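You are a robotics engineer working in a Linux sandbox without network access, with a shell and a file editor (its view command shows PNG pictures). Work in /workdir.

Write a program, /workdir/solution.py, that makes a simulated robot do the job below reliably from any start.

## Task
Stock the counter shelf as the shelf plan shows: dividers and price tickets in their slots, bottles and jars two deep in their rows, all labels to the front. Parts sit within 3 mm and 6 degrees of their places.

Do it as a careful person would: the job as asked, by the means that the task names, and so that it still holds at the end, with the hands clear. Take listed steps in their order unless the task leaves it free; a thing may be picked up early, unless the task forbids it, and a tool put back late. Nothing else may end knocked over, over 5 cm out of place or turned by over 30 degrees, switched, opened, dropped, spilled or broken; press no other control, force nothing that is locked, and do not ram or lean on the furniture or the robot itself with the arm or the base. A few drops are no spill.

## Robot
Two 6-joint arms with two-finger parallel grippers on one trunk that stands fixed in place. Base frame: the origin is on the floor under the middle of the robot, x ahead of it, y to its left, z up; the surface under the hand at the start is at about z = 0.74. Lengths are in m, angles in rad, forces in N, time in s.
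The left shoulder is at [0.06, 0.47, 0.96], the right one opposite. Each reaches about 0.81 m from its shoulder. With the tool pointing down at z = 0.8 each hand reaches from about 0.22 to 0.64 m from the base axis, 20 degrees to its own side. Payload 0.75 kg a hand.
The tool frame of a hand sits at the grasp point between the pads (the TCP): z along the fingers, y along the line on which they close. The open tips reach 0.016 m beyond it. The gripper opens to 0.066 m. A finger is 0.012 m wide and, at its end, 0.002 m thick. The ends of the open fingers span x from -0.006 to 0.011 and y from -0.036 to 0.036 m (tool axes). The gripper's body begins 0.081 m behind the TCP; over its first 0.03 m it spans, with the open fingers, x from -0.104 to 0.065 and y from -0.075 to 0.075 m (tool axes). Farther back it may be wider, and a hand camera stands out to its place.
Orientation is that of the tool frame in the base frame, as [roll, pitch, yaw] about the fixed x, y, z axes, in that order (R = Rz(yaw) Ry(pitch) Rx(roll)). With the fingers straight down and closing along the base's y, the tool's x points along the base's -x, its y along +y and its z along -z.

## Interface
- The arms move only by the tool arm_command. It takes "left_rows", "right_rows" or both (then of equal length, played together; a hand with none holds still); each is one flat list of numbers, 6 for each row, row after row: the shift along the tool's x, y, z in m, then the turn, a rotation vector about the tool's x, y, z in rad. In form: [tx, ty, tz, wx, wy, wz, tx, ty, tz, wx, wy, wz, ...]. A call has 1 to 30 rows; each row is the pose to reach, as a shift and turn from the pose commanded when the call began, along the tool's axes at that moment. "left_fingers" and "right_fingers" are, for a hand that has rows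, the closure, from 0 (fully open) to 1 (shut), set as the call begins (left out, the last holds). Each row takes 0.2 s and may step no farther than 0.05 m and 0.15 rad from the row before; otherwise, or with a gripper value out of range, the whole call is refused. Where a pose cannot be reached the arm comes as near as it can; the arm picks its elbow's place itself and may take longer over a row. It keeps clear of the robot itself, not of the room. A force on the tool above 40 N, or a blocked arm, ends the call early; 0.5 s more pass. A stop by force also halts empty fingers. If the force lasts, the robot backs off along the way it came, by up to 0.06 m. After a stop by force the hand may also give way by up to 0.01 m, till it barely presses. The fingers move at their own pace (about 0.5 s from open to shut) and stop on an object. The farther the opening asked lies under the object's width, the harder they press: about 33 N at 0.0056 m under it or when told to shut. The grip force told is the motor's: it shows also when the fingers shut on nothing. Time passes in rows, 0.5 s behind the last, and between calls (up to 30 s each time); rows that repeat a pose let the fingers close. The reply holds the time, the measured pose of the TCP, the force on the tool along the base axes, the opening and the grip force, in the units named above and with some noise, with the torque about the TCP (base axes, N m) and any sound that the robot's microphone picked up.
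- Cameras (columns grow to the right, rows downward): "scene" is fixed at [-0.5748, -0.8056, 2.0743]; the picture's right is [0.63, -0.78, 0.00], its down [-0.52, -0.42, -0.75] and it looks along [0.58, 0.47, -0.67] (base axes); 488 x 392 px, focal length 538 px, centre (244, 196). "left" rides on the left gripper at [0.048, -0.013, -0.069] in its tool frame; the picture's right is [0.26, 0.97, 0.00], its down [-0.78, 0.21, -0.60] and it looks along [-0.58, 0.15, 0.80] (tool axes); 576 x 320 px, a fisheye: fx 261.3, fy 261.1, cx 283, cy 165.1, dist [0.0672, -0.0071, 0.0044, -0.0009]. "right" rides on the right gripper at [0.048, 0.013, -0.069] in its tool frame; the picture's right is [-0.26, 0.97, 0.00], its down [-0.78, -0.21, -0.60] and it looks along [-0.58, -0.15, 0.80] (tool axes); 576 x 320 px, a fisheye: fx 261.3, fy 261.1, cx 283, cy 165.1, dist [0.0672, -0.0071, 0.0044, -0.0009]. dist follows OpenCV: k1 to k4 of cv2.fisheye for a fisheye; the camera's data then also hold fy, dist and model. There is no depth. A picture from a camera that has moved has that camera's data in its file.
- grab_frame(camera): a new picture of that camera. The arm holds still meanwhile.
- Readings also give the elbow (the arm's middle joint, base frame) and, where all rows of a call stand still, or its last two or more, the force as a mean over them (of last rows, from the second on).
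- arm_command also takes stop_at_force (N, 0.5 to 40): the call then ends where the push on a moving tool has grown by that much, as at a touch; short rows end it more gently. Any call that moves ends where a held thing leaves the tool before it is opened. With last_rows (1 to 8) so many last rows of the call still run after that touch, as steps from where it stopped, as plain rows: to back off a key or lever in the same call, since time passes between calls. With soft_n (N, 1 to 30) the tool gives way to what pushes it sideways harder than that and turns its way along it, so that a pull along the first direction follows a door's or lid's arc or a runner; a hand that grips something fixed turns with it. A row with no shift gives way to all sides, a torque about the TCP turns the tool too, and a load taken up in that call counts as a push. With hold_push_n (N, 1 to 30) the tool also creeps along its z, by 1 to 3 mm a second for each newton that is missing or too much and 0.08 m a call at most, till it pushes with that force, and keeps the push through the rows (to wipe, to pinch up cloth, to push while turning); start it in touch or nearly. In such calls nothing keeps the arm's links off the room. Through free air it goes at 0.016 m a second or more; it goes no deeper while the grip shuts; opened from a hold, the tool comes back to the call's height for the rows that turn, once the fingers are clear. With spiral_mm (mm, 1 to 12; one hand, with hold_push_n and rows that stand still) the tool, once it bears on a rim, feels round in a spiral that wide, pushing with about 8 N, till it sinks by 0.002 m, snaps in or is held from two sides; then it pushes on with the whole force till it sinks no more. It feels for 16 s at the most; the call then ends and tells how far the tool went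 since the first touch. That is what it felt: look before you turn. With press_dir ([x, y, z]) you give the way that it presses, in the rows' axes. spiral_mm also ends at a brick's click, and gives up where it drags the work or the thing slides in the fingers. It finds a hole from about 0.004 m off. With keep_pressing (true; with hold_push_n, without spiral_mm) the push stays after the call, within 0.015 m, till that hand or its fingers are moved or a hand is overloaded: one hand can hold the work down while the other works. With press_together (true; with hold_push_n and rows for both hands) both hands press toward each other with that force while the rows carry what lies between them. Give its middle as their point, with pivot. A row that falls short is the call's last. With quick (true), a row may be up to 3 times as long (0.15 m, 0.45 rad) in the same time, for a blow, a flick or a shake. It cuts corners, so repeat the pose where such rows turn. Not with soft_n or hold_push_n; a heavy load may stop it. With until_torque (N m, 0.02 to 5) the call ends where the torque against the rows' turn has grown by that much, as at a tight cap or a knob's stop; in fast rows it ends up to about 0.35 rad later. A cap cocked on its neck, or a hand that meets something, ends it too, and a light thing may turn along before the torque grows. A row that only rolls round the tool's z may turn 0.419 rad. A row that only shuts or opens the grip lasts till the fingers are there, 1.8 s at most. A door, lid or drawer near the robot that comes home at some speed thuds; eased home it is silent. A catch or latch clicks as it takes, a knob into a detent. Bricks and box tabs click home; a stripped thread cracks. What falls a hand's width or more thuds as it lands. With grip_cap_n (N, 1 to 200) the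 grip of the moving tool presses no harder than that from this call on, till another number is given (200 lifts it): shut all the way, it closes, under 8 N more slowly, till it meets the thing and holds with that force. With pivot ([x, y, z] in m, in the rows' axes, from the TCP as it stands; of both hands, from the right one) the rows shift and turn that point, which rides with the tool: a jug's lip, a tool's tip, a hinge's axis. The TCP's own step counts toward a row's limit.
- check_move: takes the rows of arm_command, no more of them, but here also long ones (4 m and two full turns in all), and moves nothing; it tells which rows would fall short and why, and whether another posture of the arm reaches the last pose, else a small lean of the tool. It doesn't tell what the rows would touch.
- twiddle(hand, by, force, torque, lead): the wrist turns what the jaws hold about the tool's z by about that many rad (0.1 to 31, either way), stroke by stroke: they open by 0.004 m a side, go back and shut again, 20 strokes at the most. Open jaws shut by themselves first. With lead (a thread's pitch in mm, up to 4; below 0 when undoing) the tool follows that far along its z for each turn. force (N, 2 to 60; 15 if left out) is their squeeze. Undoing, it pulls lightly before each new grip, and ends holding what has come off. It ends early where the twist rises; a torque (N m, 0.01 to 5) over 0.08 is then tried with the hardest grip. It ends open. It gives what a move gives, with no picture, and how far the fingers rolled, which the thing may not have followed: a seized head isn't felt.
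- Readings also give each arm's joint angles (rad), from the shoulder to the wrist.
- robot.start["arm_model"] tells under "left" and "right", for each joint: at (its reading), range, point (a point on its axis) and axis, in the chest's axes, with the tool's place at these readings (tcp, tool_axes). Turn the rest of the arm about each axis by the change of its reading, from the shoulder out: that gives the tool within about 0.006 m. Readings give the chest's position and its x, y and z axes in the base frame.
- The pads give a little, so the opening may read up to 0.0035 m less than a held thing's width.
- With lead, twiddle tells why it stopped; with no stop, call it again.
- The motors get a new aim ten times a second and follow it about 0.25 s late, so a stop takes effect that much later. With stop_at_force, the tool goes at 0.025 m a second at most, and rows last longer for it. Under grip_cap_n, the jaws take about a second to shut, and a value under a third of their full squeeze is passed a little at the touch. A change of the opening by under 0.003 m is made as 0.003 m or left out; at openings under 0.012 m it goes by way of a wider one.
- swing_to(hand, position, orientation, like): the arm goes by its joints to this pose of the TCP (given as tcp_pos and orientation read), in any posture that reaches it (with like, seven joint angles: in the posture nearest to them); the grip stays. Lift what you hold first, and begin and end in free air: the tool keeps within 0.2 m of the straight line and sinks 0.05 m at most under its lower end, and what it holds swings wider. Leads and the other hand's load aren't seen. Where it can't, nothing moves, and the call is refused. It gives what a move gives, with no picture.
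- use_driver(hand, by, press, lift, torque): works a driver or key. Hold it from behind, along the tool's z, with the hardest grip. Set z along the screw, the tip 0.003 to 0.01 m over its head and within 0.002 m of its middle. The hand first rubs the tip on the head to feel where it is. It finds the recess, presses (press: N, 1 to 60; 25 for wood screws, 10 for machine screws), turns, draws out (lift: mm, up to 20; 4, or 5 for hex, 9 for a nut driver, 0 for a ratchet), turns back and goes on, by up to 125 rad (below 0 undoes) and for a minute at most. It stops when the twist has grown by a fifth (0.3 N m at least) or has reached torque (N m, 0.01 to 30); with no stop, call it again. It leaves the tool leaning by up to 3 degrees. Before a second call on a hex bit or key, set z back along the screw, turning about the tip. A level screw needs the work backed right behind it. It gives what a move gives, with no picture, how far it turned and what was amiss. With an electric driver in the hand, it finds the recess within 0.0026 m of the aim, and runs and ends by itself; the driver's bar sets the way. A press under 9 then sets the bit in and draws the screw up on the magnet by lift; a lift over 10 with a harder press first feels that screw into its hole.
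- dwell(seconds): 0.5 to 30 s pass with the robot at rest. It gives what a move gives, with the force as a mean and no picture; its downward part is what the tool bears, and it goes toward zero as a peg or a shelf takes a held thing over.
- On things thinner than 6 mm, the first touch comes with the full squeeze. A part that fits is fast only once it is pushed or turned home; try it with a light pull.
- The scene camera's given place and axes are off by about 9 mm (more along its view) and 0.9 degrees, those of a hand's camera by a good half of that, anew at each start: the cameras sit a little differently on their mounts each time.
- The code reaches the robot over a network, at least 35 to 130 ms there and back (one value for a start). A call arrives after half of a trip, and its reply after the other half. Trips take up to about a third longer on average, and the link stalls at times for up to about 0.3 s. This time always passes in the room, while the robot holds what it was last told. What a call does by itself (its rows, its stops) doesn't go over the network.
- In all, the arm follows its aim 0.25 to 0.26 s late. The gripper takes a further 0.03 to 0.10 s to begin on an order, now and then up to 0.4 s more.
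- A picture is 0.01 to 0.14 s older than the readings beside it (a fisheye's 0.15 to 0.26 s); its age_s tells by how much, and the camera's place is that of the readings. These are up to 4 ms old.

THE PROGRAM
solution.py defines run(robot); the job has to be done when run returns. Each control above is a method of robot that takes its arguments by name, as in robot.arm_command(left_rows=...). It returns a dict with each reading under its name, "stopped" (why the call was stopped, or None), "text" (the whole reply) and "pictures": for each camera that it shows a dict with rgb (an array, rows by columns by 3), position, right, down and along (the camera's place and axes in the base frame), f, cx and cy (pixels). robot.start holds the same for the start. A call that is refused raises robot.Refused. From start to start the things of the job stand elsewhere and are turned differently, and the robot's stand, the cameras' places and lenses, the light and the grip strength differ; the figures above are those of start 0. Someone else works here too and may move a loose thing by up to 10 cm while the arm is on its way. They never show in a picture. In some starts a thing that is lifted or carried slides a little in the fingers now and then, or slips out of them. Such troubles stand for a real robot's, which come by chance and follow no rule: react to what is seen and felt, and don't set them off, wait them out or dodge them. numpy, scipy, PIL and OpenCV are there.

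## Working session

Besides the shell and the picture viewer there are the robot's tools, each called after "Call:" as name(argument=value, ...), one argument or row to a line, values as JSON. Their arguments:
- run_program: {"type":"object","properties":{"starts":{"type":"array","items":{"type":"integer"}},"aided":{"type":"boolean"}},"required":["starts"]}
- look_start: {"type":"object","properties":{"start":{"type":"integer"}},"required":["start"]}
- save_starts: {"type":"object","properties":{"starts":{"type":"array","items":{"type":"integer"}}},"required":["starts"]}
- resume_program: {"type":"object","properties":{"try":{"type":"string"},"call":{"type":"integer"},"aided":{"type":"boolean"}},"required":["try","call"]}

Start 0 reads:
time: 0.0
left_tcp_pos: [0.4004, 0.196, 0.9949]
left_orientation: [3.133, -0.009, -3.142]
left_force: [-0.1, -0.4, -0.9]
left_ft_torque: [0.01, 0.02, -0.01]
left_opening: 0.066
left_finger_force: 0.1
left_joint angles: [0.677, 0.284, 0.0, 1.408, 0.0, 1.461, 0.677]
left_elbow: [0.1699, 0.3809, 1.2312]
right_tcp_pos: [0.3297, -0.1279, 0.9943]
right_orientation: [-3.131, -0.009, -3.14]
right_force: [0.4, 0.7, -0.3]
right_ft_torque: [-0.01, -0.02, 0.04]
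right_opening: 0.066
right_finger_force: 0.0
right_joint angles: [0.902, 0.283, 0.0, 1.414, 0.002, 1.459, 0.901]
right_elbow: [0.147, -0.3589, 1.232]
chest position: [0.0002, -0.0, 0.96]
chest axes: [[1.0, 0.0, 0.0], [0.0, 1.0, 0.0], [0.0, 0.0, 1.0]]
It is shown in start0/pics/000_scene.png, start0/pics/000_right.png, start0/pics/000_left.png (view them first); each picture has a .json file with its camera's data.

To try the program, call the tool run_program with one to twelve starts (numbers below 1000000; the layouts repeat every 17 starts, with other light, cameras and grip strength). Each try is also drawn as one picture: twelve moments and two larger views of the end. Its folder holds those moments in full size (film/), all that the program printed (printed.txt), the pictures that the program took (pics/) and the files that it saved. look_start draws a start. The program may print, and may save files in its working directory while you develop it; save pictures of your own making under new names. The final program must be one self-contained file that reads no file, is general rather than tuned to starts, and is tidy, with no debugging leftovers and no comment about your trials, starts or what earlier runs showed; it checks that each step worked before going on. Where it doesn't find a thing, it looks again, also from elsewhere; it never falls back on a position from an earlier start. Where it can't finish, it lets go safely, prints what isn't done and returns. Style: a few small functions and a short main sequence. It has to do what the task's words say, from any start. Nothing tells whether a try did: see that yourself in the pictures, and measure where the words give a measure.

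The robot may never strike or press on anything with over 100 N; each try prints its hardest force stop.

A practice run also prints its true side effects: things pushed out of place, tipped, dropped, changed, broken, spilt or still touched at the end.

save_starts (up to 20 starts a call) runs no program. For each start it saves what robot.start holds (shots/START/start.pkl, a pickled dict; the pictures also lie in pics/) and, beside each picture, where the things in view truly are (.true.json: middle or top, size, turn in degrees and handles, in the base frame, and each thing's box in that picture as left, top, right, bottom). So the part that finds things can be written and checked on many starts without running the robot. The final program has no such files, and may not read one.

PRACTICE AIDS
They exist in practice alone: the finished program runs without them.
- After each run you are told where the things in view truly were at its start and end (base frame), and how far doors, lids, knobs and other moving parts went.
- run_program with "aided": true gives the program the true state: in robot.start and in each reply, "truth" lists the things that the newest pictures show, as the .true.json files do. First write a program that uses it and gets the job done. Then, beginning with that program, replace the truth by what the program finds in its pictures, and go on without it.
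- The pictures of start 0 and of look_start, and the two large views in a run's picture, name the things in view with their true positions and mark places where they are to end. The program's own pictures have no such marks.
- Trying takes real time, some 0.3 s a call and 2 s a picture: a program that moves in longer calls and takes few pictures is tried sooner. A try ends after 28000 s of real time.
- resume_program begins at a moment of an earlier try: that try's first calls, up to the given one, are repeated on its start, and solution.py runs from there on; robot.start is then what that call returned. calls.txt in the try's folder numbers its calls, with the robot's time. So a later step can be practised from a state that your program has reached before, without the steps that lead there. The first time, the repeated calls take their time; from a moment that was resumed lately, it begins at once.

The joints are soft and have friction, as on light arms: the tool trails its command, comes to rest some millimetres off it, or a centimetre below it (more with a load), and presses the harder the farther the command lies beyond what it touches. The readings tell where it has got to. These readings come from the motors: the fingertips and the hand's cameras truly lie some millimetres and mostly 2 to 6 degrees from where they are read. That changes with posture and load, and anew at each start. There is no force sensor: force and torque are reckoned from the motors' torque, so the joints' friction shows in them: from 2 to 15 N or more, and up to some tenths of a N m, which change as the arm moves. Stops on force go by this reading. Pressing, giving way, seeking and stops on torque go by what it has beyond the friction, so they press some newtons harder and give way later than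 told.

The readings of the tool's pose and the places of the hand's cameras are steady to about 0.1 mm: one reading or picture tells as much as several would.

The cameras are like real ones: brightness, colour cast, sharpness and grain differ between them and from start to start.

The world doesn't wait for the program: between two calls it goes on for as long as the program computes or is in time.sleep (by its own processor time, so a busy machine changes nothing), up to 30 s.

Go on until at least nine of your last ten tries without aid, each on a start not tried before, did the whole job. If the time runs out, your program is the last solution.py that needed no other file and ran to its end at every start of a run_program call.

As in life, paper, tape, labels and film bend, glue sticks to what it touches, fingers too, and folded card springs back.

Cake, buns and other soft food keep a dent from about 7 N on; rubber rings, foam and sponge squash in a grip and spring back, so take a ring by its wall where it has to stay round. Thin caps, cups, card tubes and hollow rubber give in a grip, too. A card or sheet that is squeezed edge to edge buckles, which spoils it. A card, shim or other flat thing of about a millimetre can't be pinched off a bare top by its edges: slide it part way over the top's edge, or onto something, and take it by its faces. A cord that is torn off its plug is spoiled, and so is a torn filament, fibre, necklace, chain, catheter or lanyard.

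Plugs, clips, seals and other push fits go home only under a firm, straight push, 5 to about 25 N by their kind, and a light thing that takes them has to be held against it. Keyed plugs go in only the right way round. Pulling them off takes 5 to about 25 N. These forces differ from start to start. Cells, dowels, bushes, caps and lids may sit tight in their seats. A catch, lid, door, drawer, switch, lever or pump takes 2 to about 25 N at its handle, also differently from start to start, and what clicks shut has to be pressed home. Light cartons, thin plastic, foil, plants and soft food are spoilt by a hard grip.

```bash
cd /workdir; ls -laR . | head -50; cat start0/pics/*.json; nproc; free -g; python3 -V; pip list 2>/dev/null
```

```text
.:
total 16
drwxr-xr-x  4 agent agent 4096 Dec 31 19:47 .
drwxr-xr-x 22 root  root  4096 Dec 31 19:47 ..
drwxr-xr-x  2 agent agent 4096 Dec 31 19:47 pics
drwxr-xr-x  3 agent agent 4096 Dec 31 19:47 start0

./pics:
total 8
drwxr-xr-x 2 agent agent 4096 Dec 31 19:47 .
drwxr-xr-x 4 agent agent 4096 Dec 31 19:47 ..

./start0:
total 12
drwxr-xr-x 3 agent agent 4096 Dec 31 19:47 .
drwxr-xr-x 4 agent agent 4096 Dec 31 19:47 ..
drwxr-xr-x 2 agent agent 4096 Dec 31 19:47 pics

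./start0/pics:
total 892
drwxr-xr-x 2 agent agent   4096 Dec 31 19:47 .
drwxr-xr-x 3 agent agent   4096 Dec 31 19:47 ..
-rw-r--r-- 1 agent agent    275 Jan  1  1970 000_left.json
-rw-r--r-- 1 agent agent 314842 Jan  1  1970 000_left.png
-rw-r--r-- 1 agent agent    277 Jan  1  1970 000_right.json
-rw-r--r-- 1 agent agent 275097 Jan  1  1970 000_right.png
-rw-r--r-- 1 agent agent    198 Jan  1  1970 000_scene.json
-rw-r--r-- 1 agent agent 296114 Jan  1  1970 000_scene.png
{"position": [0.3543, 0.1815, 1.0644], "right": [-0.2571, 0.9663, 0.0106], "down": [0.7802, 0.2011, 0.5924], "along": [0.5703, 0.1606, -0.8056], "f": 261.3, "cx": 283.0, "cy": 165.1, "fy": 261.1, "dist": [0.0672, -0.0071, 0.0044, -0.0009], "model": "fisheye", "age_s": 0.218}{"position": [0.2824, -0.1141, 1.0644], "right": [0.2535, 0.9672, -0.011], "down": [0.7812, -0.1979, 0.5921], "along": [0.5705, -0.1588, -0.8058], "f": 261.3, "cx": 283.0, "cy": 165.1, "fy": 261.1, "dist": [0.0672, -0.0071, 0.0044, -0.0009], "model": "fisheye", "age_s": 0.235}{"position": [-0.5748, -0.8056, 2.0743], "right": [0.6283, -0.778, 0.0], "down": [-0.518, -0.4183, -0.7461], "along": [0.5804, 0.4687, -0.6659], "f": 538.5, "cx": 244.0, "cy": 196.0, "age_s": 0.103}2
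               total        used        free      shared  buff/cache   available
Mem:               3           0           3           0           0           3
Swap:              0           0           0
Python 3.13.15
```

View /workdir/start0/pics/000_scene.png

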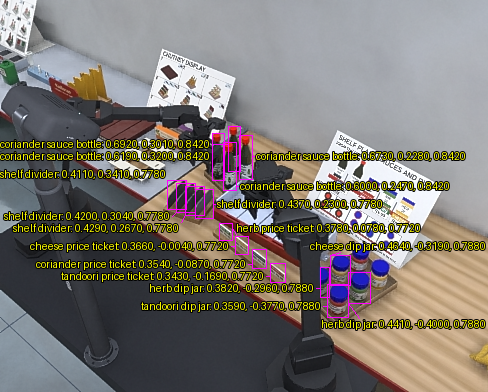

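View /workdir/start0/pics/000_right.png

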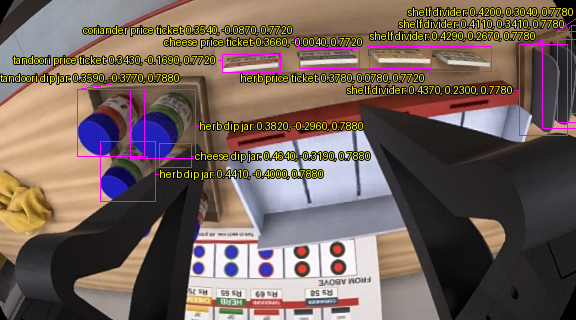

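View /workdir/start0/pics/000_left.png

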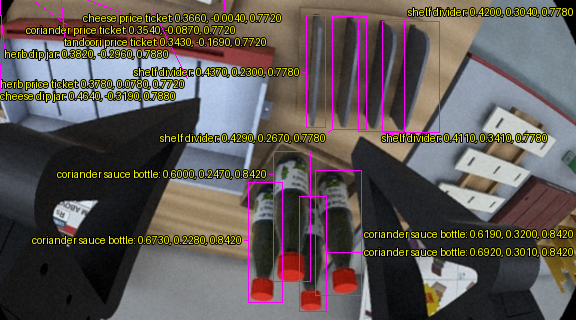

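Call:
save_starts(
  starts=[0,1,2,3,4,5,6,7,8,9,10,11,12,13,14,15,16],
)

```text
shots/0: start.pkl, pics/000_scene.true.json, pics/000_right.true.json, pics/000_left.true.json
shots/1: start.pkl, pics/000_scene.true.json, pics/000_right.true.json, pics/000_left.true.json
shots/2: start.pkl, pics/000_scene.true.json, pics/000_right.true.json, pics/000_left.true.json
shots/3: start.pkl, pics/000_scene.true.json, pics/000_right.true.json, pics/000_left.true.json
shots/4: start.pkl, pics/000_scene.true.json, pics/000_right.true.json, pics/000_left.true.json
shots/5: start.pkl, pics/000_scene.true.json, pics/000_right.true.json, pics/000_left.true.json
shots/6: start.pkl, pics/000_scene.true.json, pics/000_right.true.json, pics/000_left.true.json
shots/7: start.pkl, pics/000_scene.true.json, pics/000_right.true.json, pics/000_left.true.json
shots/8: start.pkl, pics/000_scene.true.json, pics/000_right.true.json, pics/000_left.true.json
shots/9: start.pkl, pics/000_scene.true.json, pics/000_right.true.json, pics/000_left.true.json
shots/10: start.pkl, pics/000_scene.true.json, pics/000_right.true.json, pics/000_left.true.json
shots/11: start.pkl, pics/000_scene.true.json, pics/000_right.true.json, pics/000_left.true.json
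shots/12: start.pkl, pics/000_scene.true.json, pics/000_right.true.json, pics/000_left.true.json
shots/13: start.pkl, pics/000_scene.true.json, pics/000_right.true.json, pics/000_left.true.json
shots/14: start.pkl, pics/000_scene.true.json, pics/000_right.true.json, pics/000_left.true.json
shots/15: start.pkl, pics/000_scene.true.json, pics/000_right.true.json, pics/000_left.true.json
shots/16: start.pkl, pics/000_scene.true.json, pics/000_right.true.json, pics/000_left.true.json
```

Call:
look_start(
  start=1,
)

```text
time: 0.0
left_tcp_pos: [0.3073, 0.1765, 1.0886]
left_orientation: [3.133, -0.007, -3.141]
left_force: [-0.4, -0.2, 0.2]
left_ft_torque: [0.01, 0.0, 0.0]
left_opening: 0.0661
left_finger_force: 0.1
left_joint angles: [0.871, 0.098, 0.0, 1.354, 0.0, 1.702, 0.869]
left_elbow: [0.117, 0.402, 1.253]
right_tcp_pos: [0.3438, -0.0839, 0.9942]
right_orientation: [-3.131, -0.009, -3.14]
right_force: [-0.1, -0.4, -0.5]
right_ft_torque: [-0.03, 0.02, -0.01]
right_opening: 0.0661
right_finger_force: 0.0
right_joint angles: [0.937, 0.442, 0.0, 1.169, 0.0, 1.545, 0.934]
right_elbow: [0.168, -0.3229, 1.2059]
chest position: [0.0001, 0.0, 0.9601]
chest axes: [[1.0, 0.0, 0.0], [0.0, 1.0, 0.0], [0.0, 0.0, 1.0]]
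pictures: runs/002_start1/pics/000_scene.png, runs/002_start1/pics/000_right.png, runs/002_start1/pics/000_left.png
```

```bash
cd /workdir; ls -R shots/0 runs; cat shots/0/pics/000_scene.true.json; python3 -c "
import pickle
d=pickle.load(open('shots/0/start.pkl','rb'))
for k,v in d.items():
    if k!='pictures': print(k,v)
for k,v in d['pictures'].items(): print(k,{a:(b if a!='rgb' else b.shape) for a,b in v.items()})
"; python3 -c "
import cv2,scipy,numpy,PIL;print(cv2.__version__,scipy.__version__,numpy.__version__,PIL.__version__)
import importlib.metadata as m
print([(d.metadata['Name'],d.version) for d in m.distributions()])"; which gcc g++ cc; fc-list | head
```

```text
runs:
002_start1

runs/002_start1:
pics

runs/002_start1/pics:
000_left.json
000_left.png
000_right.json
000_right.png
000_scene.json
000_scene.png

shots/0:
pics
start.pkl

shots/0/pics:
000_left.json
000_left.png
000_left.true.json
000_right.json
000_right.png
000_right.true.json
000_scene.json
000_scene.png
000_scene.true.json
{"time_s": 0.0, "things": [{"name": "shelf divider", "centre": [0.411, 0.341, 0.778], "size": [0.124, 0.004, 0.064], "yaw": 13.0, "tilt": 0, "foot_top_z": [0.746, 0.81], "box": [167, 180, 186, 209]}, {"name": "shelf divider", "centre": [0.42, 0.304, 0.778], "size": [0.124, 0.004, 0.064], "yaw": 13.0, "tilt": 0, "foot_top_z": [0.746, 0.81], "box": [176, 183, 195, 212]}, {"name": "shelf divider", "centre": [0.429, 0.267, 0.778], "size": [0.124, 0.004, 0.064], "yaw": 13.0, "tilt": 0, "foot_top_z": [0.746, 0.81], "box": [185, 186, 204, 215]}, {"name": "shelf divider", "centre": [0.437, 0.23, 0.778], "size": [0.124, 0.004, 0.064], "yaw": 13.0, "tilt": 0, "foot_top_z": [0.746, 0.81], "box": [195, 189, 213, 218]}, {"name": "herb price ticket", "centre": [0.378, 0.078, 0.772],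 "size": [0.06, 0.005, 0.048], "yaw": -98.0, "tilt": 0, "foot_top_z": [0.748, 0.796], "box": [219, 223, 232, 240]}, {"name": "cheese price ticket", "centre": [0.366, -0.004, 0.772], "size": [0.06, 0.005, 0.048], "yaw": -98.0, "tilt": 0, "foot_top_z": [0.748, 0.796], "box": [235, 236, 248, 254]}, {"name": "coriander price ticket", "centre": [0.354, -0.087, 0.772], "size": [0.06, 0.005, 0.048], "yaw": -98.0, "tilt": 0, "foot_top_z": [0.748, 0.796], "box": [252, 249, 266, 268]}, {"name": "tandoori price ticket", "centre": [0.343, -0.169, 0.772], "size": [0.06, 0.005, 0.048], "yaw": -98.0, "tilt": 0, "foot_top_z": [0.748, 0.796], "box": [270, 263, 285, 282]}, {"name": "coriander sauce bottle", "centre": [0.619, 0.32, 0.842], "size": [0.047, 0.047, 0.196], "yaw": -69.0, "tilt": 0, "foot_top_z": [0.744, 0.94], "box": [212, 133, 224, 180]}, {"name": "coriander sauce bottle", "centre": [0.6, 0.247, 0.842], "size": [0.047, 0.047, 0.196], "yaw": -114.0, "tilt": 0, "foot_top_z": [0.744, 0.94], "box": [223, 142, 236, 190]}, {"name": "coriander sauce bottle", "centre": [0.692, 0.301, 0.842], "size": [0.047, 0.047, 0.196], "yaw": -154.0, "tilt": 0, "foot_top_z": [0.744, 0.94], "box": [228, 126, 240, 171]}, {"name": "coriander sauce bottle", "centre": [0.673, 0.228, 0.842], "size": [0.047, 0.047, 0.196], "yaw": -84.0, "tilt": 0, "foot_top_z": [0.744, 0.94], "box": [239, 135, 252, 179]}, {"name": "herb dip jar", "centre": [0.382, -0.296, 0.788], "size": [0.054, 0.054, 0.088], "yaw": -136.0, "tilt": 0, "foot_top_z": [0.744, 0.832], "box": [320, 267, 329, 297]}, {"name": "tandoori dip jar", "centre": [0.359, -0.377, 0.788], "size": [0.054, 0.054, 0.088], "yaw": -91.0, "tilt": 0, "foot_top_z": [0.744, 0.832], "box": [327, 284, 348, 317]}, {"name": "cheese dip jar", "centre": [0.464, -0.319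, 0.788], "size": [0.054, 0.054, 0.088], "yaw": -66.0, "tilt": 0, "foot_top_z": [0.744, 0.832], "box": [330, 255, 350, 285]}, {"name": "herb dip jar", "centre": [0.441, -0.4, 0.788], "size": [0.054, 0.054, 0.088], "yaw": -101.0, "tilt": 0, "foot_top_z": [0.744, 0.832], "box": [348, 272, 370, 303]}]}stopped None
text time: 0.0
left_tcp_pos: [0.4004, 0.196, 0.9949]
left_orientation: [3.133, -0.009, -3.142]
left_force: [-0.1, -0.4, -0.9]
left_ft_torque: [0.01, 0.02, -0.01]
left_opening: 0.066
left_finger_force: 0.1
left_joint angles: [0.677, 0.284, 0.0, 1.408, 0.0, 1.461, 0.677]
left_elbow: [0.1699, 0.3809, 1.2312]
right_tcp_pos: [0.3297, -0.1279, 0.9943]
right_orientation: [-3.131, -0.009, -3.14]
right_force: [0.4, 0.7, -0.3]
right_ft_torque: [-0.01, -0.02, 0.04]
right_opening: 0.066
right_finger_force: 0.0
right_joint angles: [0.902, 0.283, 0.0, 1.414, 0.002, 1.459, 0.901]
right_elbow: [0.147, -0.3589, 1.232]
chest position: [0.0002, -0.0, 0.96]
chest axes: [[1.0, 0.0, 0.0], [0.0, 1.0, 0.0], [0.0, 0.0, 1.0]]
time 0.0
left_tcp_pos [0.4004, 0.196, 0.9949]
left_orientation [3.133, -0.009, -3.142]
left_force [-0.1, -0.4, -0.9]
left_ft_torque [0.01, 0.02, -0.01]
left_opening 0.066
left_finger_force 0.1
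left_joint angles [0.677, 0.284, 0.0, 1.408, 0.0, 1.461, 0.677]
left_elbow [0.1699, 0.3809, 1.2312]
right_tcp_pos [0.3297, -0.1279, 0.9943]
right_orientation [-3.131, -0.009, -3.14]
right_force [0.4, 0.7, -0.3]
right_ft_torque [-0.01, -0.02, 0.04]
right_opening 0.066
right_finger_force 0.0
right_joint angles [0.902, 0.283, 0.0, 1.414, 0.002, 1.459, 0.901]
right_elbow [0.147, -0.3589, 1.232]
chest position [0.0002, -0.0, 0.96]
chest axes [[1.0, 0.0, 0.0], [0.0, 1.0, 0.0], [0.0, 0.0, 1.0]]
arm_model {'left': {'at': [0.67789, 0.28519, 0.0, 1.40813, -0.00052, 1.46049, 0.67719], 'range': [[-3.05433, 3.05433], [-1.81514, 1.22173], [0.0, 0.0], [0.03491, 3.10669], [-3.05433, 3.05433], [-1.8326, 2.19911], [-3.05433, 3.05433]], 'point': [[0.06, 0.47, -0.048], [0.06, 0.47, 0.0], [0.06, 0.47, 0.0], [0.1702, 0.3812, 0.2711], [0.3249, 0.2568, 0.2467], [0.4022, 0.1945, 0.2345], [0.4012, 0.1954, 0.1298]], 'axis': [[0.0, 0.0, -1.0], [0.6271, 0.7789, 0.0], [0.0, 0.0, 0.0], [0.6271, 0.7789, 0.0], [-0.7731, 0.6224, 0.1221], [0.6271, 0.7789, 0.0004], [0.0092, -0.0079, 0.9999]], 'slides': [False, False, False, False, False, False, False], 'tcp': [0.4004, 0.1961, 0.0348], 'tool_axes': [[-1.0, -0.0001, 0.0084], [-0.0001, 1.0, 0.0079], [-0.0084, 0.0079, -0.9999]]}, 'right': {'at': [0.90268, 0.28239, 0.0, 1.41407, 0.00122, 1.45927, 0.90059], 'range': [[-3.05433, 3.05433], [-1.81514, 1.22173], [0.0, 0.0], [0.03491, 3.10669], [-3.05433, 3.05433], [-1.8326, 2.19911], [-3.05433, 3.05433]], 'point': [[0.06, -0.47, -0.048], [0.06, -0.47, 0.0], [0.06, -0.47, 0.0], [0.1472, -0.3595, 0.2715], [0.2701, -0.2037, 0.2465], [0.3316, -0.1258, 0.234], [0.3306, -0.1269, 0.1292]], 'axis': [[0.0, 0.0, 1.0], [-0.785, 0.6195, 0.0], [0.0, 0.0, 0.0], [-0.785, 0.6195, 0.0], [0.6146, 0.7789, -0.1252], [-0.7849, 0.6196, 0.0013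], [-0.0097, -0.0102, -0.9999]], 'slides': [False, False, False, False, False, False, False], 'tcp': [0.3297, -0.1279, 0.0342], 'tool_axes': [[-1.0, -0.0011, 0.0089], [-0.0012, 0.9999, -0.0102], [-0.0089, -0.0102, -0.9999]]}}
scene {'position': array([-0.5748, -0.8056,  2.0743]), 'right': array([ 0.6283, -0.778 ,  0.    ]), 'down': array([-0.518 , -0.4183, -0.7461]), 'along': array([ 0.5804,  0.4687, -0.6659]), 'f': 538.5, 'cx': 244.0, 'cy': 196.0, 'age_s': 0.103, 'rgb': (392, 488, 3)}
right {'position': array([ 0.2824, -0.1141,  1.0644]), 'right': array([ 0.2535,  0.9672, -0.011 ]), 'down': array([ 0.7812, -0.1979,  0.5921]), 'along': array([ 0.5705, -0.1588, -0.8058]), 'f': 261.3, 'cx': 283.0, 'cy': 165.1, 'fy': 261.1, 'dist': array([ 0.0672, -0.0071,  0.0044, -0.0009]), 'model': 'fisheye', 'age_s': 0.235, 'rgb': (320, 576, 3)}
left {'position': array([0.3543, 0.1815, 1.0644]), 'right': array([-0.2571,  0.9663,  0.0106]), 'down': array([0.7802, 0.2011, 0.5924]), 'along': array([ 0.5703,  0.1606, -0.8056]), 'f': 261.3, 'cx': 283.0, 'cy': 165.1, 'fy': 261.1, 'dist': array([ 0.0672, -0.0071,  0.0044, -0.0009]), 'model': 'fisheye', 'age_s': 0.218, 'rgb': (320, 576, 3)}
4.12.0 1.16.1 2.3.5 12.3.0
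[('opencv-python-headless', '4.12.0.88'), ('PyOpenGL', '3.1.10'), ('scipy', '1.16.1'), ('pillow', '12.3.0'), ('fsspec', '2024.12.0'), ('numpy', '2.3.5'), ('absl-py', '2.2.2'), ('glfw', '2.10.0'), ('mujoco', '3.10.0'), ('etils', '1.12.0'), ('typing_extensions', '4.15.0'), ('importlib_resources', '6.4.4'), ('zipp', '3.21.0')]which: no gcc in (/usr/local/sbin:/usr/local/bin:/usr/sbin:/usr/bin:/sbin:/bin)
which: no g++ in (/usr/local/sbin:/usr/local/bin:/usr/sbin:/usr/bin:/sbin:/bin)
which: no cc in (/usr/local/sbin:/usr/local/bin:/usr/sbin:/usr/bin:/sbin:/bin)
bash: fc-list: command not found
```

View /workdir/runs/002_start1/pics/000_scene.png

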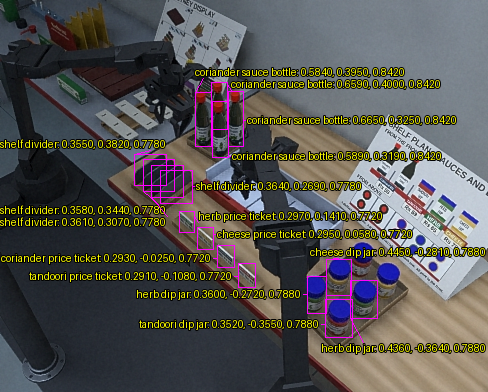

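```bash
cd /workdir; mkdir -p tmp; cat > mont.py <<'E'
import sys,cv2,numpy as np
def mont(files,out,cols=2,s=1.0,crop=None,label=True):
    ims=[]
    for f in files:
        im=cv2.imread(f) if isinstance(f,str) else f
        if crop: im=im[crop[1]:crop[3],crop[0]:crop[2]]
        im=cv2.resize(im,None,fx=s,fy=s,interpolation=cv2.INTER_CUBIC)
        if label and isinstance(f,str): cv2.putText(im,f[-32:],(3,14),0,0.45,(0,255,255),1)
        ims.append(im)
    h=max(i.shape[0] for i in ims);w=max(i.shape[1] for i in ims)
    rows=(len(ims)+cols-1)//cols
    M=np.zeros((rows*h,cols*w,3),np.uint8)
    for k,i in enumerate(ims): M[k//cols*h:k//cols*h+i.shape[0],k%cols*w:k%cols*w+i.shape[1]]=i
    cv2.imwrite(out,M)
if __name__=='__main__':
    mont(sys.argv[4:],sys.argv[1],int(sys.argv[2]),float(sys.argv[3]))
E
python3 mont.py tmp/a.png 1 3 shots/0/pics/000_scene.png; python3 mont.py tmp/b.png 4 1 $(for i in 0 1 2 3 4 5 6 7 8 9 10 11; do echo shots/$i/pics/000_scene.png; done);  python3 mont.py tmp/c.png 3 1 $(for i in 0 1 2 3 4 5 6 7 8 9 10 11; do echo shots/$i/pics/000_right.png; done)
```

```text
(no output)
```

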